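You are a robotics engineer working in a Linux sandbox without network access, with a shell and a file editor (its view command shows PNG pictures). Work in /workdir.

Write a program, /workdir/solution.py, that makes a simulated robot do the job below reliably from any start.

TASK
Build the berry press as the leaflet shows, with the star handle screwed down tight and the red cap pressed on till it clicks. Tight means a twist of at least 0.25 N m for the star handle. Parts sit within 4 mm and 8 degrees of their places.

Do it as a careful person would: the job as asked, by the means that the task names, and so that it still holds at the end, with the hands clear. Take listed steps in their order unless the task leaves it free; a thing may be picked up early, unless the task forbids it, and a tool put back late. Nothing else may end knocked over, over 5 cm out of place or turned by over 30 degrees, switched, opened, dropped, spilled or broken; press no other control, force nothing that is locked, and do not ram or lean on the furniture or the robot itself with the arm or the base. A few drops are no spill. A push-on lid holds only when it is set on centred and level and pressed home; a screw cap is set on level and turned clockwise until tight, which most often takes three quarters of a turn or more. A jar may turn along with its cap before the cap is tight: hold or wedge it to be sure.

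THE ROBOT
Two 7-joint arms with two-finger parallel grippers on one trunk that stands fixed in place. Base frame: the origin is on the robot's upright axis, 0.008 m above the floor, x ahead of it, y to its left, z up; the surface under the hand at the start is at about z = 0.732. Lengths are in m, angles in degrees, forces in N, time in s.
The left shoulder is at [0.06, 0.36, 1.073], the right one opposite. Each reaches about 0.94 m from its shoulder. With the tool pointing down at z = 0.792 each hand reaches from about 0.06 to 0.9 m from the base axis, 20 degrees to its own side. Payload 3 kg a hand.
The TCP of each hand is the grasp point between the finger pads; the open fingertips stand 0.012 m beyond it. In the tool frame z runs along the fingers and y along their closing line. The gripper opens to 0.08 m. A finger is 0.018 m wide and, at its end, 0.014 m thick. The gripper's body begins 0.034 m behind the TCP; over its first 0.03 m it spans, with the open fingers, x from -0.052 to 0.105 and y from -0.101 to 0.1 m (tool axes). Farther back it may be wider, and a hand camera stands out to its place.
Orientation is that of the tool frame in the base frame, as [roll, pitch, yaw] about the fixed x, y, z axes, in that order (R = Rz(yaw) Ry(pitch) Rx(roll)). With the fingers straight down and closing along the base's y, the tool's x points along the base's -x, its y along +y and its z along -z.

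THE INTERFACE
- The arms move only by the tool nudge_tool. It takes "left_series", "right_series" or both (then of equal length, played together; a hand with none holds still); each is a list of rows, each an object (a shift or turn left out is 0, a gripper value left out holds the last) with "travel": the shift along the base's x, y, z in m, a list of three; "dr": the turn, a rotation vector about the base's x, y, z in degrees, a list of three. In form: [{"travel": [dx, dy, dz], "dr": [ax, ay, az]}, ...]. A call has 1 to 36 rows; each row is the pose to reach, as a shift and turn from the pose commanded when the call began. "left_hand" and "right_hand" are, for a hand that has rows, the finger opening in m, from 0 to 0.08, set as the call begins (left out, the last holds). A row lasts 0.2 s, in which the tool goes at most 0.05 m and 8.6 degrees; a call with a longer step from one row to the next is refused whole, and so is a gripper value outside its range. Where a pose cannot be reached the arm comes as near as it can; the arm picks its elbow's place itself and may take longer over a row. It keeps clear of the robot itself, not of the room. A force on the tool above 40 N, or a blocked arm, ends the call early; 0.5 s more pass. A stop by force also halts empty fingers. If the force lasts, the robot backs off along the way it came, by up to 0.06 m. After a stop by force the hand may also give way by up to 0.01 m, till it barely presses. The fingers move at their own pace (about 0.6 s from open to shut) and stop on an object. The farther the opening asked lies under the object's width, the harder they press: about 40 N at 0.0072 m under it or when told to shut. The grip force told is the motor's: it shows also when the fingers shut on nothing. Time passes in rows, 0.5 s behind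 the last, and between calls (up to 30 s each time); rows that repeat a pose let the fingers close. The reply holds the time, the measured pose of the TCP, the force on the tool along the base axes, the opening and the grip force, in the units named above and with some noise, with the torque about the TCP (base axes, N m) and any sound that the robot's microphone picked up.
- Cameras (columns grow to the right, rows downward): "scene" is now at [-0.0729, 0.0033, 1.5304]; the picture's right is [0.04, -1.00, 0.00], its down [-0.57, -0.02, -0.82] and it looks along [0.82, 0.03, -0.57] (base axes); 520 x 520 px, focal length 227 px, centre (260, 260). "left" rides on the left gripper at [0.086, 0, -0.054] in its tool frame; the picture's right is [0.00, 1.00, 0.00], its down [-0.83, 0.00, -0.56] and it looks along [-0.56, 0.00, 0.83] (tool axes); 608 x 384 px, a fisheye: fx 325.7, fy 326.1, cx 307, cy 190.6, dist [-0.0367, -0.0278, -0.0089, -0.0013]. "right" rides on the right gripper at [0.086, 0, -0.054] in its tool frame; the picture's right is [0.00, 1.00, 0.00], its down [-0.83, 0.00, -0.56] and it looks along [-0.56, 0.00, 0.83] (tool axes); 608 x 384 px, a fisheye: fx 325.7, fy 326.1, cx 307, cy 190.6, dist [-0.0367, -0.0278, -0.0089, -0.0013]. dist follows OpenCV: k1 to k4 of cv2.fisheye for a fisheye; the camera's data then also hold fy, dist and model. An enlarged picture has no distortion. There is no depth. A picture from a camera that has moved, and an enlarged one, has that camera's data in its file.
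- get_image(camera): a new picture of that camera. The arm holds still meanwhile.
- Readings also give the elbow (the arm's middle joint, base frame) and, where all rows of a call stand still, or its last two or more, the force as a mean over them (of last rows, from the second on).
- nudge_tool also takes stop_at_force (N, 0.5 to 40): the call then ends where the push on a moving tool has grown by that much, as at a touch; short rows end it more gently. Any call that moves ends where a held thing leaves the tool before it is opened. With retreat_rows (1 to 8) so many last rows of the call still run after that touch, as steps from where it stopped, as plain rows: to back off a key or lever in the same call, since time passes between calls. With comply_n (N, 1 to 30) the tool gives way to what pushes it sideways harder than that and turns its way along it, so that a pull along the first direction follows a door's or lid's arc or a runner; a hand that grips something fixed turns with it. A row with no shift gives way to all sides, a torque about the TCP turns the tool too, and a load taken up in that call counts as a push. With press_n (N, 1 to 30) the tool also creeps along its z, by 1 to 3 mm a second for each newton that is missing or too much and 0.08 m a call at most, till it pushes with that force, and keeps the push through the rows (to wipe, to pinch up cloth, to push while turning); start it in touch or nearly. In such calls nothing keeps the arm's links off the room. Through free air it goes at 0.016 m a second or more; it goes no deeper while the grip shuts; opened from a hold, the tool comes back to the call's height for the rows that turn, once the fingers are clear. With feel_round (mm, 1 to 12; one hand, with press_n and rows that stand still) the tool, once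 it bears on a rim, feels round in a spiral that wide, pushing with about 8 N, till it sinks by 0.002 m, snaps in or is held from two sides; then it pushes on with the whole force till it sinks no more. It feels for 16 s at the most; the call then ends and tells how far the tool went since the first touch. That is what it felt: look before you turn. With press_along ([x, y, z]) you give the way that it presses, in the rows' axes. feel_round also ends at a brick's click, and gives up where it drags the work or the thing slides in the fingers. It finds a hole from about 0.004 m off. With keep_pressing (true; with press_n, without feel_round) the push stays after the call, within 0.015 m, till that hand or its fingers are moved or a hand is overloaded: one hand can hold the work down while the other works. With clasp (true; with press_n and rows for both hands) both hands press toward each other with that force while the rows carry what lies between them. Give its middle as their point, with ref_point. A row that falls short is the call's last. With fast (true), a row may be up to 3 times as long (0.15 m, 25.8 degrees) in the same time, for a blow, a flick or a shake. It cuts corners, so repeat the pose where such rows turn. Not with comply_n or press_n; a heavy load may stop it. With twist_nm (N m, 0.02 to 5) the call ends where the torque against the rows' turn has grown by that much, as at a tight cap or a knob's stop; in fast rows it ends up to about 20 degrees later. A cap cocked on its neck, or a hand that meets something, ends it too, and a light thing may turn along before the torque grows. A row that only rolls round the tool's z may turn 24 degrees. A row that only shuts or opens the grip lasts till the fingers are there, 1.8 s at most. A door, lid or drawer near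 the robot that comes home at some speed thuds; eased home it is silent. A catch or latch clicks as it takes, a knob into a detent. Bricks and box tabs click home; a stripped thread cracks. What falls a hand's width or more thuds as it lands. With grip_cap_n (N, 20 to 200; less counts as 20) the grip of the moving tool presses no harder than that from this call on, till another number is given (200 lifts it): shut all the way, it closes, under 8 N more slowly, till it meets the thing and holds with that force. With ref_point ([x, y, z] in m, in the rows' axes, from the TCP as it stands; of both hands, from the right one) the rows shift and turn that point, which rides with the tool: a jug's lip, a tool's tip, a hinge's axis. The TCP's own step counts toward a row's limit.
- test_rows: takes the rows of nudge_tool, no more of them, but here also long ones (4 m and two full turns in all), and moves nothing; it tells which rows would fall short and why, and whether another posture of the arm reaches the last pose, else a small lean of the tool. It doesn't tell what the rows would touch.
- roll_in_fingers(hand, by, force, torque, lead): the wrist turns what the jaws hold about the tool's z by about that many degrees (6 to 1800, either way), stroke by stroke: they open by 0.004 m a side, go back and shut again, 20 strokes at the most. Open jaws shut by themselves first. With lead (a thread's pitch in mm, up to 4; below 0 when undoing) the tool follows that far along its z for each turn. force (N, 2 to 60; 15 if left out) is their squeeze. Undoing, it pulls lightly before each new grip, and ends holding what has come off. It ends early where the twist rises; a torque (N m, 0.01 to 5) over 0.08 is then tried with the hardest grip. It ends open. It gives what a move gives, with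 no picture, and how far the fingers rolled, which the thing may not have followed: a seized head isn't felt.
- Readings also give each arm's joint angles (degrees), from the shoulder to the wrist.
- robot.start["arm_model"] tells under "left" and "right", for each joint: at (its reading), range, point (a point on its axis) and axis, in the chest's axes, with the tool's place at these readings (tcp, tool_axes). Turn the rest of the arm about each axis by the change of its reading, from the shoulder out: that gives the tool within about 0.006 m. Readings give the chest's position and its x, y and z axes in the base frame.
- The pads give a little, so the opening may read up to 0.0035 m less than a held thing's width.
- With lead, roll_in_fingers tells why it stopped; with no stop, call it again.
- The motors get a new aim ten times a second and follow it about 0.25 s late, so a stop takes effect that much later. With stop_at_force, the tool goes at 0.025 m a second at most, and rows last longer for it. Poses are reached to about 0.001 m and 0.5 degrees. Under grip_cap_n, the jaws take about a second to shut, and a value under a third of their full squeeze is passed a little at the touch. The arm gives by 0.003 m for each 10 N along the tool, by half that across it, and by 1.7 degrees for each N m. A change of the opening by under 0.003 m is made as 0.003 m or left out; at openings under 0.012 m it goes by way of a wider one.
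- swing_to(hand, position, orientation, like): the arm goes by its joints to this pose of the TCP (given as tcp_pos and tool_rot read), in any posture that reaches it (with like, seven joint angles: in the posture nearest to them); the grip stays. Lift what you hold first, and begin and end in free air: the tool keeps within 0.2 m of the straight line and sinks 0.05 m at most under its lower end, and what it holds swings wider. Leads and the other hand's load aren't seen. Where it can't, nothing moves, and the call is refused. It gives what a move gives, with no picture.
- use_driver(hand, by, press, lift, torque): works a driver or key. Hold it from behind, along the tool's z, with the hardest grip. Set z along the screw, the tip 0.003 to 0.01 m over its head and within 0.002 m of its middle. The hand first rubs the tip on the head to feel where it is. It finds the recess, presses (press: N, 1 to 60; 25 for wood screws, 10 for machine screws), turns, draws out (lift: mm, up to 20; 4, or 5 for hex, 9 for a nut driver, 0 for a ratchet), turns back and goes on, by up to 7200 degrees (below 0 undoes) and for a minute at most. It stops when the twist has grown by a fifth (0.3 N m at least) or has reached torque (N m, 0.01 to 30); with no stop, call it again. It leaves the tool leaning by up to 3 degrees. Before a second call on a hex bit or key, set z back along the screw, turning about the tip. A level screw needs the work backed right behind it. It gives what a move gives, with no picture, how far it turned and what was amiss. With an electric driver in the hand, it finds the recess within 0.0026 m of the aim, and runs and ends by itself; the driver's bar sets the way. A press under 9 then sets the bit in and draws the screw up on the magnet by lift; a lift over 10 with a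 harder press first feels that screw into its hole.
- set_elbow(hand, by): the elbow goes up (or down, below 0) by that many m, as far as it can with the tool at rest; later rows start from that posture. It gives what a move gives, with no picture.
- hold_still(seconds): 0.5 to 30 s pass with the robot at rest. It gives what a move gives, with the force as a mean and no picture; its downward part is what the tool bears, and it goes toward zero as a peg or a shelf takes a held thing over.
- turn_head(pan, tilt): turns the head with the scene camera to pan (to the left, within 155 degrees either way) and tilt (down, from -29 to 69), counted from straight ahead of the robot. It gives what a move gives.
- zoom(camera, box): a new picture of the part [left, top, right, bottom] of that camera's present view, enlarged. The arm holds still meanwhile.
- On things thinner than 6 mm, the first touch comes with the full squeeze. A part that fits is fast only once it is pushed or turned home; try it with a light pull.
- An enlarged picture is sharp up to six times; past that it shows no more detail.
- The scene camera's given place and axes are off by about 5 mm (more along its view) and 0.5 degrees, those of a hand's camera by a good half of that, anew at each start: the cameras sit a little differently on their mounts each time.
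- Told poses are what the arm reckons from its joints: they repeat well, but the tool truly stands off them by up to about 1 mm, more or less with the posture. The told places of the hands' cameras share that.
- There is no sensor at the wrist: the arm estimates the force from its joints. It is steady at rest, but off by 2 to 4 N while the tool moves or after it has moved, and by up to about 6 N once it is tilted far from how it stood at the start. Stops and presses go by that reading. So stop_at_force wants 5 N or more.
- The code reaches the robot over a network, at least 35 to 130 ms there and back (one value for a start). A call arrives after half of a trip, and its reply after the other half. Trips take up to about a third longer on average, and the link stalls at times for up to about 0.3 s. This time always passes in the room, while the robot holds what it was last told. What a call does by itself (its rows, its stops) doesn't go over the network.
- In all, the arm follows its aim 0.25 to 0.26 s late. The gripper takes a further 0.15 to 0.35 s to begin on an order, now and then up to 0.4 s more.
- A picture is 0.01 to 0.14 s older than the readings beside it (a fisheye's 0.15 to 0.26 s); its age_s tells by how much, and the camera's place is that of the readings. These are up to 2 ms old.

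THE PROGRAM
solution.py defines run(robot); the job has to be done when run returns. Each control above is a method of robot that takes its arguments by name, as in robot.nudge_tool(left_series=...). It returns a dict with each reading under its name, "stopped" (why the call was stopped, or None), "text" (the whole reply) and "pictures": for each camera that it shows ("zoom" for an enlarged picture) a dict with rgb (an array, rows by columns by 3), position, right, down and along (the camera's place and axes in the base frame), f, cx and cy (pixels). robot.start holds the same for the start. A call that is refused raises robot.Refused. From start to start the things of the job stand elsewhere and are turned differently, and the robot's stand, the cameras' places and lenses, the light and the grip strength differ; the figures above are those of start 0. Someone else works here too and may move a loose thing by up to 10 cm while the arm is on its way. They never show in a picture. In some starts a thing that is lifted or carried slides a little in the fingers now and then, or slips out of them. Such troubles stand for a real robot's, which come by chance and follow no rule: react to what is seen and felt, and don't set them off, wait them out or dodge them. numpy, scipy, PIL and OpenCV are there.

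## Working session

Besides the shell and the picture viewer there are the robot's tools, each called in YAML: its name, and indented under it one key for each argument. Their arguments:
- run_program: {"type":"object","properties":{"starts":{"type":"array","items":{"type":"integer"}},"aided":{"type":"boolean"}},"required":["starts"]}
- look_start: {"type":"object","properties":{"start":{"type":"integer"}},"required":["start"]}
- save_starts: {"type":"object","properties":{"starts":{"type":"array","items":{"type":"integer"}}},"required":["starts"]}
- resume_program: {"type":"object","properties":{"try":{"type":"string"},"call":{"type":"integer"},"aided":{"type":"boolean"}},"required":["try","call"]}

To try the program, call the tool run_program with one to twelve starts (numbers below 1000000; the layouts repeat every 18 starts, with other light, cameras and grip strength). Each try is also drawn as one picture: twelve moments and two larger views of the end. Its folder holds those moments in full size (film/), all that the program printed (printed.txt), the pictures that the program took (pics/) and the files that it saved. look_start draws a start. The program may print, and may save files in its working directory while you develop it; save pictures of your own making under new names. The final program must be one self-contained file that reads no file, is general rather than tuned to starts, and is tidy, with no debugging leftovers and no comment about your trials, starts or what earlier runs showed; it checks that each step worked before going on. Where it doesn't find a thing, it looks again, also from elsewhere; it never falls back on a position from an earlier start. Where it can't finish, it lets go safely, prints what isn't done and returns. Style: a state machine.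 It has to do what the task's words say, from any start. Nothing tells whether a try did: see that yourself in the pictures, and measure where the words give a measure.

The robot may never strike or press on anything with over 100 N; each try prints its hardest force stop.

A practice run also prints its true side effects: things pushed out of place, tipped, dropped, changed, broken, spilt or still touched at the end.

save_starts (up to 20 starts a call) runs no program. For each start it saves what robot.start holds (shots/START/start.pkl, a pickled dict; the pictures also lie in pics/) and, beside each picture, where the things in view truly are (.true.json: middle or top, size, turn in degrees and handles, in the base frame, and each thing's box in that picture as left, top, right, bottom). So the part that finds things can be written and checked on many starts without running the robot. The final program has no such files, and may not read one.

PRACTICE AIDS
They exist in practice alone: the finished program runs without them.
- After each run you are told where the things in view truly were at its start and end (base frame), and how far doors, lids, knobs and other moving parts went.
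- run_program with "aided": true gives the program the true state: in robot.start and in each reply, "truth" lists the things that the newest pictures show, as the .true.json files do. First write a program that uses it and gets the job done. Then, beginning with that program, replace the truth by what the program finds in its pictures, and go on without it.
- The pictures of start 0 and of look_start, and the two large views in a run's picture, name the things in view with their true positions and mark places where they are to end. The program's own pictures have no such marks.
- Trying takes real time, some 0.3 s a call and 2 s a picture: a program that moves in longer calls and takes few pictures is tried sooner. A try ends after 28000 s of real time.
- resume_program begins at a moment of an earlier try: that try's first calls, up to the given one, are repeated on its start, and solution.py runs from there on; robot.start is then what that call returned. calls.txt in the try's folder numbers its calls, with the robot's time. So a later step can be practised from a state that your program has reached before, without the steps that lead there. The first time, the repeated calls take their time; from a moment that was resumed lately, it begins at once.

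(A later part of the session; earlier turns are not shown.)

```bash
cd /workdir && cat mk.sh && wc -l src/*.py && cat src/a_head.py src/b_shapes.py src/c_parts.py
```

```text
#!/bin/sh
cd /workdir; cat src/[a-h]_*.py > solution.py; [ "$1" = final ] || cat dev/debug.py >> solution.py
python -c "import solution"; wc -l solution.py
  108 src/a_head.py
  129 src/b_shapes.py
  141 src/c_parts.py
  254 src/d_vision.py
   72 src/e_kin.py
  228 src/f_arm.py
  153 src/g_scene.py
  496 src/h_build.py
 1581 total
"""Build the berry press: staves, hoop, plate, spacer, washer, star handle, cap.

Every part is known by its shape. The head camera finds it roughly and a hand
camera fits the shape to the picture's edges: where the part lies, how it sits
in the fingers, and whether it ended in its place. Grips and paths are chosen
against the arms' reach and a model of everything seen so far. The class Build
at the end is the state machine. Lengths are in m, angles in degrees, and poses
are 4 x 4 matrices in the base frame unless said otherwise.
"""
from copy import copy
from dataclasses import dataclass
from functools import cache
from itertools import combinations, islice, product

import cv2
import numpy as np
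from numpy.linalg import inv, norm
from scipy.spatial import ConvexHull, KDTree
from scipy.spatial.distance import cdist
from scipy.spatial.transform import Rotation

MM = 0.001
UP = np.array([0.0, 0.0, 1.0])


# --------------------------------------------------------------------- poses

def shift(x=0.0, y=0.0, z=0.0):
    pose = np.eye(4)
    pose[:3, 3] = x, y, z
    return pose


def turn(axis, degrees):
    pose = np.eye(4)
    pose[:3, :3] = Rotation.from_euler(axis, degrees, degrees=True).as_matrix()
    return pose


def leaning(heading, lean):
    """A tool that points down and by `lean` towards the heading, its camera on that side."""
    return turn("z", heading) @ turn("y", -lean) @ turn("x", 180)


def carry(pose, points):
    """The points of a frame, seen from outside it."""
    return np.asarray(points) @ pose[:3, :3].T + pose[:3, 3]


def within(pose, points):
    """Outside points, seen from within a frame."""
    return (np.asarray(points) - pose[:3, 3]) @ pose[:3, :3]


def nudged(pose, travel=(0, 0, 0), spin=(0, 0, 0)):
    """The pose, shifted and spun (a rotation vector, radians) about its own origin."""
    result = pose.copy()
    result[:3, :3] = cv2.Rodrigues(np.array(spin, float))[0] @ pose[:3, :3]
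    result[:3, 3] += travel
    return result


def raised(pose, height):
    return nudged(pose, UP * height)


def placed(pose, point):
    return nudged(pose, np.asarray(point) - pose[:3, 3])


def change(first, second):
    """The travel and spin that lead from one pose to another."""
    spin = Rotation.from_matrix(second[:3, :3] @ first[:3, :3].T).as_rotvec()
    return second[:3, 3] - first[:3, 3], spin


def through(poses, step=0.04, degrees=7.5):
    """Evenly spaced poses along a path, after its first one."""
    legs = [change(first, second) for first, second in zip(poses, poses[1:])]
    lengths = [max(norm(travel) / step, np.degrees(norm(spin)) / degrees, 1e-6) for travel, spin in legs]
    marks = np.cumsum([0] + lengths)
    path = []
    for done in np.interp(spaced(0, marks[-1], 1)[1:], marks, range(len(poses))):
        leg = min(int(done), len(legs) - 1)
        path.append(nudged(poses[leg], *np.multiply(legs[leg], done - leg)))
    return path


def unit(vectors):
    return vectors / np.maximum(norm(vectors, axis=-1, keepdims=True), 1e-12)


def angle(first, second):
    return np.degrees(np.arccos(np.clip(unit(first) @ unit(second), -1, 1)))


def bearing(vector):
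    return np.degrees(np.arctan2(vector[1], vector[0]))


def spaced(first, last, step):
    return np.linspace(first, last, int(np.ceil(norm(np.subtract(last, first)) / step)) + 1)


def lattice(*axes):
    return np.stack(np.meshgrid(*axes, indexing="ij"), -1).reshape(-1, len(axes))


# -------------------------------------------------------------------- shapes
# Shapes are given in mm. An edge is a row of a point and the edge's direction there.

def line(first, last, step):
    count = max(1, round(norm(last - first) / step))
    parts = (np.arange(count)[:, None] + 0.5) / count
    return np.hstack([first + parts * (last - first), np.tile(unit(last - first), (count, 1))])


def circle(centre, radius, step):
    around = np.linspace(0, 2 * np.pi, max(8, round(2 * np.pi * radius / step)), endpoint=False)
    outward = np.stack([np.cos(around), np.sin(around), 0 * around], 1)
    return np.hstack([centre + radius * outward, np.cross(UP, outward)])


def polar(radius, degrees, height=0.0):
    return np.array([radius * np.cos(np.radians(degrees)), radius * np.sin(np.radians(degrees)), height])


class Tube:
    """An upright round solid, with a bore or a narrower top if wanted."""

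    def __init__(self, outer, bottom, top, bore=0, crown=None, at=(0, 0, 0)):
        sizes = MM * np.array([outer, bottom, top, bore, crown or outer])
        self.outer, self.bottom, self.top, self.bore, self.crown = sizes
        self.at = MM * np.array(at)

    def radius(self, height):
        return self.outer + (self.crown - self.outer) * (height - self.bottom) / (self.top - self.bottom)

    def gap(self, points):
        x, y, z = (points - self.at).T
        out = np.hypot(x, y)
        wall = np.maximum(out - self.radius(z), self.bore - out if self.bore else -np.inf)
        return np.maximum(wall, np.maximum(self.bottom - z, z - self.top))

    def edges(self, eye, step):
        ends = self.bottom + 0.1 * MM, self.top - 0.1 * MM
        found = [circle(self.at + UP * z, radius, step)
                 for z in ends for radius in (self.radius(z), self.bore) if radius]
        eye = eye - self.at
        aside = np.degrees(np.arccos(np.clip(self.radius(eye[2]) / max(norm(eye[:2]), MM), -1, 1)))
        for side in (aside, -aside) if 0 < aside < 180 else ():
            found.append(line(*(self.at + polar(self.radius(z), bearing(eye) + side, z) for z in ends), step))
        return np.vstack(found)

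    def skin(self, step):
        heights = spaced(self.bottom, self.top, 1.5 * step)
        return np.vstack([circle(self.at + UP * z, self.radius(z), step)[:, :3] for z in heights])


class Block:
    """A convex solid, given by its corners."""

    def __init__(self, corners, pose=shift()):
        corners = carry(pose, MM * np.vstack(corners))
        self.planes = np.unique(ConvexHull(corners).equations.round(7), axis=0)
        faces = abs(corners @ self.planes[:, :3].T + self.planes[:, 3]) < 1e-6
        self.lines = [(corners[a], corners[b]) for a, b in combinations(range(len(corners)), 2)
                      if (faces[a] & faces[b]).sum() > 1]

    def gap(self, points):
        return (self.planes[:, :3] @ points.T + self.planes[:, 3:]).max(0)

    def edges(self, eye, step):
        return np.vstack([line(*ends, step) for ends in self.lines])

    def skin(self, step):
        return np.vstack([spaced(*ends, step) for ends in self.lines])


def box(xs, ys, zs, pose=shift()):
    return Block(lattice(xs, ys, zs), pose)


class Shape:
    """Solids joined into one, and marks: further straight edges on their surface."""

    def __init__(self, *solids, marks=()):
        self.solids, self.marks = solids, MM * np.array(marks)
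        self.skin = np.vstack([solid.skin(4 * MM) for solid in solids])
        self.low, self.high = self.skin.min(0), self.skin.max(0)
        self.size = norm(self.high - self.low)
        self.step = min(MM + self.size / 80, 8 * MM)

    def gap(self, points, most=0.03):
        """How far the points lie outside the shape at least, counted up to `most`."""
        gaps = np.full(len(points), most)
        near = ((points > self.low - most) & (points < self.high + most)).all(1)
        if near.any():
            gaps[near] = np.min([solid.gap(points[near]) for solid in self.solids], 0, initial=most)
        return gaps

    def hides(self, points, eye):
        """Which of the points the shape hides from an eye."""
        rays = unit(eye - points) + 1e-12
        walls = (np.stack([self.low - MM, self.high + MM])[:, None] - points) / rays
        first, last = walls.min(0).max(1), np.minimum(walls.max(0).min(1), norm(eye - points, axis=1) - 0.03)
        depths = np.r_[0, MM, np.arange(2.5 * MM, self.size, 2.5 * MM)] + np.maximum(first, 0)[:, None]
        which, step = np.nonzero(depths < last[:, None])
        inside = self.gap(points[which] + rays[which] * depths[which, step, None]) < -0.05 * MM
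        return np.bincount(which[inside], minlength=len(points)) > 0

    def outline(self, eye, step):
        """The edges that an eye sees of the shape, evenly spaced as it sees them."""
        edges = np.vstack([solid.edges(eye, step) for solid in self.solids]
                          + [line(*ends, step) for ends in self.marks])
        lengths = norm(np.cross(edges[:, 3:], unit(eye - edges[:, :3])), axis=1)
        edges = edges[np.diff(np.cumsum(lengths).round(), prepend=0) > 0]
        return edges[~self.hides(edges[:, :3], eye)]


@cache
def hand_shape(opening):
    """The gripper with its camera and wrist, in the tool frame, for an opening in whole mm."""
    fingers = []
    for side in (1, -1):
        def across(*offsets):
            return side * (opening / 2 + np.array(offsets))
        fingers += [box((-9, 9), across(0, 14), (-7, 12)),
                    Block([lattice((-9, 9), across(5, 15), [-7]), lattice((-11, 11), across(9, 26), (-20, -34))])]
    return Shape(*fingers,
                 box((-20, 20), (-103, 103), (-100, -34)),
                 box((-52, 0), (-18, 18), (-80, -40)),
                 box((74, 110), (-20, 20), (-87, -53)),
                 Block([lattice([26], (-8, 8), (-100, -88)), lattice([80], (-8, 8), (-80, -68))]),
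                 Tube(34, -100, -45, crown=20), Tube(46, -135, -100), Tube(60, -290, -135))


# ------------------------------------------------------------------ the parts
# The pan's origin is the middle of its underside, that of every other part its centre.

@dataclass(eq=False)
class Thing:
    shape: Shape
    pose: np.ndarray = None

    @property
    def place(self):
        return self.pose[:3, 3]

    @property
    def skin(self):
        return carry(self.pose, self.shape.skin)

    def gap(self, points, most=0.03):
        return self.shape.gap(within(self.pose, points), most)

    def hides(self, points, eye):
        return self.shape.hides(within(self.pose, points), within(self.pose, eye))


@dataclass(eq=False)
class Hold:
    tool: np.ndarray        # the tool's pose in the frame of the upright part
    width: float
    cost: float


@dataclass(eq=False)
class Kind:
    name: str
    shape: Shape
    turns: list             # the turns that leave it as it is
    holds: list
    rests: list             # the ways it can lie on a level top, upright first
    seats: list = ()        # where it belongs, in the pan's frame
    entry: float = 0.0      # from how far above its seat it is guided
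    drop: float = 0.0       # from how far above its seat it may be let go
    proud: float = 0.0      # how far above its seat it stays till it is fastened
    clarity: float = 0.6    # the share of its edges that a picture has to bear out


@dataclass(eq=False)
class Part(Thing):
    kind: Kind = None
    seat: np.ndarray = None     # the seat that it was given
    last_seen: np.ndarray = None
    mounted: bool = False
    fastened: bool = False

    def lose(self, last_seen):
        self.pose, self.last_seen, self.mounted = None, last_seen, False


def turns(count, either_way_up=False):
    flips = (0, 180) if either_way_up else (0,)
    return [turn("x", flip) @ turn("z", 360 * k / count) for flip in flips for k in range(count)]


def holds(width, point, heading, costs):
    """Holds across a width at a point (mm), one for each lean that has a cost."""
    return [Hold(shift(*MM * np.array(point)) @ leaning(heading, lean), width * MM, cost)
            for lean, cost in costs.items()]


def rests(height, tipped=(0, 0), headings=(0,)):
    return [shift(z=height * MM) @ turn("xyz", (*tipped, heading)) for heading in headings]


def any_rests(kind):
    """Poses every way up, each with the part's lowest point at height 0."""
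    spins = np.random.default_rng(0).normal(size=(6000 // len(kind.turns), 4))
    poses = [nudged(np.eye(4), spin=spin) for spin in Rotation.from_quat(spins).as_rotvec()]
    return [raised(pose, -carry(pose, kind.shape.skin)[:, 2].min()) for pose in poses]


SLOT = np.array([[41, -15, 30], [51, -15, 30], [51, 15, 30], [41, 15, 30]])
SPOUT_AND_POSTS = Shape(
    Block([lattice((-12, 12), [-82], (10, 24)), lattice((-7, 7), [-108], (10, 20))]),
    *(Tube(4.2, 12, 66, at=polar(59.6, 22.5 + 90 * k)) for k in range(4)))
STAVE_CORNERS = np.vstack([lattice((-4.5, 4.5), (-14.5, 14.5), (-41.2, 41.2)),
                           lattice((-2.6, 2.6), (-12.5, 12.5), (-45, 45))])
# At these leans the spindle passes between the gripper's body and its camera.
ROUND_SPINDLE = {46: 0, 54: 0.4}
ANY_LEAN = {**ROUND_SPINDLE, 22: 0.3, 0: 0.3}

PAN = Kind(
    "pan",
    Shape(Tube(83.8, 11, 24, bore=78.8), Tube(79.5, 0, 12, crown=83.5), *SPOUT_AND_POSTS.solids,
          Block([polar(59.3, 22.5 + 45 * k, z) for k in range(8) for z in (12, 30)]),
          Tube(5.7, 30, 141), Tube(4.2, 140, 168), Tube(4.2, 168, 170, crown=2.8),
          marks=[carry(pose, SLOT[[side - 1, side]]) for pose in turns(8) for side in range(4)]),
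    turns(24), holds(11.4, (0, 0, 90), 0, {48: 0}), rests(0, headings=(0, 15, 30)), clarity=0.5)
STAVE = Kind(
    "stave", Shape(Block(STAVE_CORNERS)), turns(2, True),
    holds(9, (0, -5.5, 37), 90, {38: 0}) + holds(9, (0, -2, 38), 90, {46: 0.3, 54: 1, -46: 2})
    + holds(9, (0, -10, 36), 90, {31: 0.4})
    + holds(29, (-11, 0, 36), 180, {-35: 3, -50: 3, -65: 3}) + holds(29, (-9, 0, 36), 0, {70: 3.5}),
    rests(4.5, (0, 90), range(0, 180, 9)) + rests(14.5, (90, 0), range(0, 180, 12)),
    [pose @ shift(0.046, 0, 0.057) for pose in turns(8)], entry=0.018, drop=0.012)
HOOP = Kind(
    "hoop", Shape(Tube(57.4, -9, 9, bore=54.5)), turns(24, True),
    holds(4.4, (0, -56, 11), 0, ROUND_SPINDLE) + holds(4.4, (0, 56, 11), 0, ROUND_SPINDLE),
    rests(9), [shift(z=0.075)], entry=0.036, drop=0.034)
PLATE = Kind(
    "pressing plate", Shape(Tube(39, -18, -8.8, bore=6.5), Tube(14, -8.8, 21, bore=6.5)), turns(24),
    holds(28, (0, 0, 14), 0, ROUND_SPINDLE),
    rests(21), [shift(z=0.051)], entry=0.140, drop=0.07)
SPACER = Kind(
    "spacer", Shape(Tube(22.8, -21.7, 21.7, bore=6.7)), turns(24, True),
    holds(46, (0, 0, 15), 0, {**ROUND_SPINDLE, -46: 1.5}),
    rests(22) + rests(23, (0, 90), range(0, 180, 15)), [shift(z=0.094)], entry=0.098, drop=0.02)
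WASHER = Kind(
    "washer", Shape(Tube(14.7, -5, 5, bore=7.4)), turns(24, True),
    holds(30, (0, 0, 10.5), 0, {**ROUND_SPINDLE, 22: 0.3}) + holds(30, (0, 0, 8), 0, {0: 0.3}),
    rests(5) + rests(15, (0, 90), range(0, 180, 15)), [shift(z=0.121)], entry=0.054, drop=0.025)
HANDLE = Kind(
    "star handle",
    Shape(Tube(13.5, -12, -3.5, bore=6.4), Tube(20.7, -4, 12, bore=6.4),
          *(Tube(6.4, -4, 12, at=polar(19.6, 60 * k)) for k in range(6))),
    turns(6), holds(48, (0, 0, 7), 0, ANY_LEAN),
    rests(12, headings=(0, 20, 40)) + rests(24, (90, 0), range(0, 360, 20)),
    [shift(z=0.138)], entry=0.044, drop=0.016, proud=0.008, clarity=0.52)
CAP = Kind(
    "red cap", Shape(Tube(9, -10, 6, bore=5), Tube(9, 6, 10, crown=4.8)), turns(24),
    holds(18, (0, 0, 8), 0, ANY_LEAN) + holds(18, (-6.5, 0, 3), 180, {-35: 1.5, -50: 1.5, -65: 1.5}),
    rests(10) + rests(9, (0, 90), range(0, 360, 20)), [shift(z=0.168)], entry=0.012, drop=0.005, proud=0.002)

# The board's origin is the middle of its top, with x to the back and the rack on the left.
BOARD = box((-128, 128), (-390, 390), (-9, 0))
TABLE = box((-700, 500), (-900, 900), (-400, -9))
LEAFLET_CORNERS = np.vstack([lattice((-96, 96), (-210, 210), [0]), lattice((54, 57), (-210, 210), [265])])
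LEAFLET = Shape(Block(LEAFLET_CORNERS))
BEHIND_BOARD = Block([lattice((135, 500), (-600, 30), [-9]), lattice((285, 500), (-600, 30), [270])])
HOLDERS = [shift(x, y, 0.045) @ turn("z", 90) for y, x in lattice(0.145 + 0.052 * np.arange(4), (-0.05, 0.05))]
RACK = Shape(*(box((-10, 10), (-22, 22), (-45, -31), pose) for pose in HOLDERS))
BOARD_WITH_STAVES = Shape(BOARD, *(Block(STAVE_CORNERS, pose) for pose in HOLDERS))
```

```bash
cd /workdir && cat src/h_build.py | head -420
```

```text
# ---------------------------------------------------------- the state machine

HOVER = 0.05        # how far above a grip the hand waits
MARGIN = 0.010      # how far above its guide a part waits
PICK_ROOM = 0.014   # how much wider than a part the fingers come down
LET_GO = 0.007      # and how much wider they let go of it
TIGHT = 0.42        # the twist that the handle is given, in N m


def clasping(heading, lean):
    """A half-open hand beside the hoop, with a corner of each fingertip on its wall."""
    tool = leaning(heading, lean)
    corners = carry(tool, lattice((-0.009, 0.009), [0], [FINGERTIP]))
    wall = np.sqrt(HOOP.shape.high[0] ** 2 - (HALF_OPEN / 2) ** 2)
    return placed(tool, [wall, 0, MM] - corners[corners[:, 0].argmin()])


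CLASPS = [clasping(180, 50), clasping(180, 62), clasping(0, -12), clasping(0, -28)]


class Build:
    """Each state is a method that does one step, checks it and returns the next state."""

    TRIES = 6

    def __init__(self, robot):
        self.link = Link(robot)
        self.scene = Scene(self.link)
        self.arms = [Arm(self.link, side) for side in ("left", "right")]
        self.part = self.hold = self.grasp = None
        self.fallback, self.setbacks = self.survey, 0

    def run(self):
        state = self.survey
        while state:
            try:
                state = state()
            except Trouble as trouble:
                print(f"{state.__name__}: {trouble}")
                self.setbacks += 1
                state = self.recover if self.setbacks < self.TRIES else self.give_up

    # Helpers

    def use(self, arm):
        for other in self.arms:
            if other is not arm:
                other.go_home(self.scene.obstacles())
        self.arm = arm or self.arm

    def look_at(self, part, like, *asides):
        top = part.place + UP * (part.skin[:, 2].max() - part.place[2] + MM)
        self.arm.go_look(top, 0.12 + part.shape.size / 2.5, like, self.scene.obstacles(), asides)
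        return self.arm.view()

    def look_over(self, point):
        """Two wide views of what lies round a point, by the nearer arm."""
        self.use(min(self.arms, key=lambda arm: norm(point - arm.linkage.shoulder)))
        target, views = np.r_[point[:2], self.scene.bench.place[2] + 0.05], []
        for side in (-60, 60):
            like = leaning(bearing(point - self.arm.linkage.shoulder) + side, 56)
            self.arm.go_look(target, 0.25, like, self.scene.obstacles())
            views.append(self.arm.view())
        return views

    def measure(self, part, views, travel, spin):
        """Fit a part to the views. If they don't show it, it counts as lost."""
        doubt = Doubt(part, travel, spin)
        if fit(doubt, views, self.scene.things()) < part.kind.clarity:
            part.lose(doubt.start)
            raise Trouble(f"the {part.kind.name} is not where it should be")

    def check_seat(self, part, fall=0.0):
        """Look at a part that may have fallen some way towards its seat, and tell its misfit."""
        part.pose = raised(part.pose, -0.7 * fall)
        views = [self.look_at(part, self.arm.pose, aside) for aside in (-20, 20)]
        self.scene.track_pan(views)
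        self.measure(part, views, (2, 2, 2 + 0.4 * fall / MM), (5, 5, 20 if part.kind is HANDLE else 2))
        return self.scene.misfit(part)

    def pick_stance(self, arm, part, hold, limit=np.inf):
        tools = [part.pose @ turned @ hold.tool for turned in part.kind.turns]
        return arm.stance(tools, hold.width + PICK_ROOM, self.scene.obstacles(part), MM * np.arange(4), HOVER, limit)

    def put_stance(self, arm, part, hold, limit=np.inf):
        """The stance in which a part gets to the first free seat that its hold allows."""
        kind, obstacles = part.kind, self.scene.obstacles(part)
        for seat in self.scene.free_seats(kind):
            tools = [self.scene.pan.pose @ seat @ turned @ hold.tool for turned in kind.turns]
            stance = arm.stance(tools, hold.width + LET_GO, obstacles, spaced(kind.proud + MM, kind.drop, 1.5 * MM),
                                kind.entry + MARGIN, limit)
            if stance:
                return stance
        return Stance()

    def park_stance(self, arm, part, hold, limit=np.inf):
        """The stance in which a part is stood down upright, to be taken anew."""
        tools = [stand @ turned @ hold.tool for stand in self.scene.stands(part.kind) for turned in part.kind.turns]
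        return arm.stance(tools, hold.width + LET_GO, self.scene.obstacles(part), MM * np.arange(1, 9), HOVER, limit)

    def plan(self, part):
        """Choose the arm, hold and grasp that get a part to its seat most easily, or else to a handier place."""
        for goal_stance in self.put_stance, self.park_stance:
            least, choice = np.inf, None
            for hold, arm in product(part.kind.holds, self.arms):
                cost = hold.cost + 0.7 * (arm is not self.arm)
                grasp = self.pick_stance(arm, part, hold, least - cost) if cost < least else Stance()
                cost += grasp.cost
                if cost < least:
                    cost += goal_stance(arm, part, hold, least - cost).cost
                if cost < least:
                    least, choice = cost, (arm, hold, grasp)
            if choice:
                arm, self.hold, self.grasp = choice
                return self.use(arm)
        part.lose(part.pose)
        raise Trouble(f"there is no way to take the {part.kind.name}")

    def hover_pose(self, tool):
        """Where the open fingers wait before they go down on both sides of a part."""
        return nudged(tool, HOVER * unit(UP - tool[2, 1] * tool[:3, 1]))

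    def take(self, part, tool, width):
        """Go down from the hover, and close the fingers on a part."""
        self.arm.move(nudged(tool, 0.6 * change(tool, self.hover_pose(tool))[0]), width + PICK_ROOM)
        if self.arm.lower(tool) > 3 * MM:
            raise Trouble(f"the hand met something on its way to the {part.kind.name}")
        self.arm.grip(0)
        self.check_grip(part, width)

    def check_grip(self, part, width):
        if not max(width - 4.5 * MM, 1.5 * MM) < self.arm.opening < width + 2.5 * MM:
            raise Trouble(f"the {part.kind.name} is not in the fingers")

    def check_load(self):
        """See how the part sits in the fingers. Gives the view and the part as it hangs there."""
        arm, things = self.arm, self.scene.things()
        self.check_grip(self.part, self.hold.width)
        view = arm.view()
        still, slid = (Thing(arm.load.shape, arm.pose @ arm.load.pose) for _ in range(2))
        shares = {still: fit(Doubt(still, (1, 0.4, 1), 0.4, arm.pose), [view], things) + 0.06,
                  slid: fit(Doubt(slid, (4, 0.4, 4), (1, 8, 1), arm.pose), [view], things)}
        held = max(shares, key=shares.get)
        if shares[held] < 0.4:
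            raise Trouble(f"the {self.part.kind.name} is not to be made out in the fingers")
        arm.load.pose = inv(arm.pose) @ held.pose
        self.hold = Hold(inv(arm.load.pose), self.hold.width, 0)
        return view, held

    def let_go(self):
        arm = self.arm
        self.part.pose, arm.load = arm.pose @ arm.load.pose, None
        arm.grip(self.hold.width + LET_GO)
        arm.move(raised(arm.pose, HOVER), step=0.012)

    def take_stock(self):
        """Take the hands away and see with the head camera what has moved. Gives its view."""
        self.use(None)
        view = self.scene.overview()
        if not self.scene.track_pan([view]):
            self.scene.find_pan(view)
        self.scene.take_stock(view, self.arm.load and self.part)
        return view

    def stand_over(self, choices, opening, *touched):
        """Hover over the easiest pose of the first choice of poses that an arm gets to. Gives that pose."""
        obstacles = self.scene.obstacles(*touched)
        for tools in choices:
            stances = {arm: arm.stance(tools, opening, obstacles, [0], HOVER) for arm in self.arms}
            arm = min(stances, key=lambda arm: stances[arm].cost + 0.5 * (arm is not self.arm))
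            if stances[arm]:
                self.use(arm)
                arm.travel(raised(stances[arm].tool, HOVER), stances[arm].joints, self.scene.obstacles(), opening)
                return stances[arm].tool
        raise Trouble("neither arm gets to the press")

    def clasp_stances(self, pose, hoop):
        """For each arm its stance, on opposite sides of the hoop; the arm that is at the press comes first."""
        obstacles, choices = self.scene.obstacles(hoop), []
        arms = sorted(self.arms, key=lambda arm: arm is not self.arm)
        for heading in np.arange(45, 136, 15) - bearing(pose[:3, 0]):
            sides = {arm: pose @ turn("z", heading + 180 * (arm.side == "right")) for arm in arms}
            choices.append({arm: arm.stance(side @ CLASPS, HALF_OPEN, obstacles, [0], HOVER) for arm, side in sides.items()})
        stances = min(choices, key=lambda choice: sum(stance.cost for stance in choice.values()))
        if not all(stances.values()):
            raise Trouble("the hands do not both get to the hoop")
        return stances

    def work_both_hands(self, hoop, stages):
        """Lead both hands through stages: poses of a hoop, each with the fingertips' gap to it in mm."""
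        series, start = {}, stages[0][0]
        for arm, stance in self.clasp_stances(start, hoop).items():
            grip = inv(start) @ stance.tool
            tools = [pose @ nudged(grip, gap * MM * unit(grip[:3, 3] * [1, 1, 0])) for pose, gap in stages]
            things = self.scene.things() + [other.hand for other in self.arms if other is not arm]
            arm.travel(raised(tools[0], HOVER), stance.joints, Obstacles(self.scene.bench, things), HALF_OPEN)
            arm.move(tools[0], step=0.008)
            series |= arm.rows([nudged(first, *np.multiply(change(first, second), min(row / 6, 1)))
                                for first, second in zip(tools, tools[1:]) for row in range(1, 8)])
        self.link.call("nudge_tool", **series)
        for arm in self.arms:
            arm.move(raised(arm.pose, HOVER), step=0.012)
        self.use(self.arm)

    def hoop_is_amiss(self):
        beside, above, lean = self.scene.misfit(self.scene.first(HOOP))
        return np.hypot(beside, above) > 2.6 * MM or lean > 4

    def hardship(self, pans):
        """For each pose of the pan, the strain of the hardest reach that building on it takes."""
        def easiest(arm, tools):
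            poses = (np.array(pans)[:, None] @ tools).reshape(-1, 4, 4)
            return arm.linkage.solve(poses)[1].reshape(len(pans), -1).min(1)
        left, right = self.arms
        upright = [shift(z=0.23) @ turned @ leaning(0, 0) for turned in turns(3)]
        plate = [shift(z=0.21) @ turned @ PLATE.holds[0].tool for turned in turns(8)]
        jobs = [easiest(left, [seat @ turned @ STAVE.holds[0].tool for turned in turns(2)]) for seat in STAVE.seats]
        jobs += [easiest(right, plate), np.minimum(easiest(left, upright), easiest(right, upright))]
        return np.max(jobs, 0)

    def best_stand(self):
        """Where on the board the pan is easiest to work on, without moving it needlessly."""
        scene, pan = self.scene, self.scene.pan
        clutter = scene.obstacles(pan).points[:-1]
        stands, costs = [pan.pose], [-0.8]
        for x, y, degrees in lattice(spaced(-0.08, 0.04, 0.015), spaced(-0.06, 0.06, 0.015), (-15, 0, 15)):
            stand = nudged(placed(pan.pose, carry(scene.bench.pose, [x, y, 0])), spin=np.radians(degrees) * UP)
            room = min(Thing(PAN.shape, pose).gap(clutter).min() for pose in through([pan.pose, stand], 0.03, 20))
            if room > 6 * MM:
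                stands.append(stand)
                costs.append(4 * norm(stand[:3, 3] - pan.place) + abs(degrees) / 150 + 10 * (0.03 - room))
        return stands[np.argmin(self.hardship(stands) + costs)]

    # States: getting ready

    def survey(self):
        for arm in self.arms:
            arm.move(arm.home)
        view = self.scene.overview()
        self.scene.find_pan(view)
        self.scene.find_board(view)
        return self.calibrate

    def calibrate(self):
        """Look at the pan from all round, to learn its place and how the cameras sit."""
        scene, views = self.scene, []
        for arm in self.arms:
            ahead = bearing(scene.pan.place - arm.linkage.shoulder)
            for heading, lean in (-80, 0), (-35, 72), (35, 72), (80, 0):
                arm.go_look(scene.pan.place + 0.06 * UP, 0.26, leaning(ahead + heading, lean), scene.obstacles())
                views.append(arm.view())
            arm.go_home(scene.obstacles())
        overview = scene.overview()
        if calibrate(scene.pan, [overview, *views], scene.things()) < PAN.clarity:
            raise Trouble("the views of the pan do not agree")
        scene.orient_pan(views)
        scene.find_board(overview)
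        scene.find_leaflet([scene.glance(), overview])
        scene.take_stock(overview)
        return self.arrange

    def arrange(self):
        """Bring the pan nearer, by its spindle, if some of its slots are out of easy reach."""
        pan, (hold,) = self.scene.pan, PAN.holds
        stand = self.best_stand()
        if stand is pan.pose:
            return self.next_part
        tool = self.stand_over([[pan.pose @ turned @ hold.tool for turned in PAN.turns]], hold.width + PICK_ROOM)
        if not self.scene.track_pan([self.arm.view()]):
            raise Trouble("the pan is not where it was")
        self.take(pan, tool, hold.width)
        goal = stand @ inv(pan.pose) @ self.arm.pose
        self.arm.follow(through([self.arm.pose, raised(self.arm.pose, 0.014), raised(goal, 0.014), goal], 0.006, 2))
        pan.pose = placed(stand, stand[:3, 3] + change(goal, self.arm.pose)[0] * [1, 1, 0])
        self.arm.grip(hold.width + PICK_ROOM)
        self.arm.move(raised(self.arm.pose, 0.11))
        views = [self.look_at(pan, self.arm.pose, aside) for aside in (-15, 15)]
        if fit(Doubt(pan, (6, 6, 0.5), (0.01, 0.01, 10)), views, self.scene.things()) < PAN.clarity:
            raise Trouble("the pan is not where it was set down")
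        self.scene.orient_pan(views)
        if np.isinf(self.hardship([pan.pose])[0]):
            raise Trouble("the pan is still out of reach")
        return self.next_part

    # States: one part after the other

    def next_part(self):
        """Go on in the leaflet's order; of the staves, take the handiest."""
        def effort(part):
            if part.pose is None:
                return np.inf
            return min(99, *(self.pick_stance(arm, part, part.kind.holds[0]).cost for arm in self.arms))
        loose = [part for part in self.scene.parts if not part.mounted]
        if not loose:
            return self.finish
        self.part = min((part for part in loose if part.kind is loose[0].kind), key=effort)
        self.fallback = self.find
        return self.find if self.part.pose is None else self.approach

    def find(self):
        """See what has moved. Look for a lost part where it was last, then all over the table."""
        scene, part = self.scene, self.part
        view = self.take_stock()
        places = [carry(scene.bench.pose, [x, y, 0]) for x, y in product((0.05, -0.2), (0.24, -0.24, 0, 0.42, -0.42))]
        if (part.pose is not None
                or part.last_seen is not None and scene.search_nearby(part, self.look_over(part.last_seen[:3, 3]))
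                or scene.search_all_over(part, [view], part.kind.rests)
                or any(other.kind is part.kind and not other.mounted and other.pose is not None for other in scene.parts)
                or any(scene.search_all_over(part, self.look_over(place), part.kind.rests) for place in places)):
            return self.next_part
        raise Trouble(f"the {part.kind.name} is not to be seen")

    def approach(self):
        """Measure the part from two sides, the second time from right above the grip."""
        part = self.part
        large = part.kind in (STAVE, HOOP)
        self.plan(part)
        views = [self.look_at(part, self.grasp.tool, -30, 30)]
        self.measure(part, views, 4 if large else (7, 7, 4), 3 if large else 12)
        for _ in range(4):
            self.plan(part)
            hover = self.hover_pose(self.grasp.tool)
            if len(views) > 1 and self.arm.is_at(hover, 0.012):
                return self.pick
            self.arm.travel(hover, self.grasp.joints, self.scene.obstacles(), self.hold.width + 2 * PICK_ROOM)
            views.append(self.arm.view())
            self.measure(part, views, 3, 2 if large else 6)
        raise Trouble(f"no grip on the {part.kind.name} could be settled on")

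    def pick(self):
        part, arm = self.part, self.arm
        self.take(part, self.grasp.tool, self.hold.width)
        arm.load = Thing(part.shape, inv(arm.pose) @ raised(self.grasp.tool, -self.grasp.lift) @ inv(self.hold.tool))
        part.lose(part.pose)
        arm.move(raised(arm.pose, 0.035), step=0.006)
        self.check_load()
        return self.carry

    def carry(self):
        """Bring the part over its seat, till a picture shows the two in line."""
        part, arm = self.part, self.arm
        for looks in range(5):
            self.grasp = self.put_stance(arm, part, self.hold)
            if not self.grasp:
                return self.park
            hover = raised(self.grasp.tool, part.kind.entry + MARGIN - self.grasp.lift)
            if looks and arm.is_at(hover, 0.004):
                arm.move(raised(hover, -MARGIN / 2))
                return self.insert
            if arm.is_at(hover, 0.03):
                arm.move(hover, step=0.01)
            else:
                arm.travel(hover, self.grasp.joints, self.scene.obstacles())
            view, held = self.check_load()
            if not self.scene.track_pan([view], [held]):
                self.take_stock()
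        raise Trouble(f"the {part.kind.name} could not be lined up with its seat")

    def insert(self):
        part, arm = self.part, self.arm
        self.link.sounds.clear()
        guided = part.kind.entry - self.grasp.lift - 5 * MM
        short = arm.lower(self.grasp.tool)
        if short > guided and part.kind is STAVE:
            arm.follow([arm.pose] * 2, press_n=8, feel_round=5)
            short = arm.pose[2, 3] - self.grasp.tool[2, 3]
        elif guided > short > 3 * MM:
            short = arm.lower(self.grasp.tool, 12)
        self.check_grip(part, self.hold.width)
        if short > max(guided, 1.5 * MM):
            arm.move(raised(arm.pose, MARGIN))
            raise Trouble(f"the {part.kind.name} caught on the way to its seat")
        self.let_go()
        return self.inspect

    def inspect(self):
        """See whether the part has gone down to its seat."""
        scene, part = self.scene, self.part
        kind = part.kind
        part.seat = min(kind.seats, key=lambda seat: norm(carry(scene.pan.pose, seat[:3, 3]) - part.place))
        beside, above, lean = self.check_seat(part, scene.misfit(part)[1] - kind.proud)
        if kind is HOOP:
            seated = beside < 10 * MM and above < 30 * MM
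        else:
            seated = beside < 3.5 * MM and lean < 7 and above < (45 * MM if kind is PLATE else kind.proud + 3 * MM)
        if not seated:
            raise Trouble(f"the {kind.name} sits {beside / MM:.0f} mm beside and {above / MM:.0f} mm above its seat")
        if kind is PLATE:  # leaning staves may hold it up till the spacer comes down on it
            part.pose = scene.pan.pose @ part.seat
        part.mounted, self.setbacks = True, 0
        self.fallback = {HOOP: self.settle, HANDLE: self.screw, CAP: self.press}.get(kind, self.next_part)
        return self.fallback

    def park(self):
        """Stand the part down, to take it anew with a better grip."""
        stance = self.park_stance(self.arm, self.part, self.hold)
        if not stance:
            raise Trouble(f"there is no place to stand the {self.part.kind.name}")
        self.arm.travel(raised(stance.tool, 0.03), stance.joints, self.scene.obstacles())
        self.arm.lower(stance.tool)
        self.let_go()
        return self.approach

    # States: fastening

    def settle(self):
        """With both hands, push the hoop down off the staves' tops, then set it centred on its posts."""
        scene, hoop = self.scene, self.scene.first(HOOP)
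        for _ in range(5):
            if not self.hoop_is_amiss():
                return self.next_part
            seat = scene.pan.pose @ hoop.seat
            askew = nudged(placed(seat, hoop.place), spin=np.cross(UP, hoop.pose[:3, 2]) * np.sign(hoop.pose[2, 2]))
            if hoop.skin[:, 2].max() > seat[2, 3] + 0.02:
                stages = [(raised(pose, height * MM), -3) for pose, height in ((askew, 20), (askew, 11), (seat, 17))]
            else:
                centred = raised(seat, 4 * MM)
                level = placed(seat, [*hoop.place[:2], centred[2, 3]])
                stages = [(askew, 8), (askew, -2), (level, -2), (centred, -2), (raised(seat, -MM), -2)]
```

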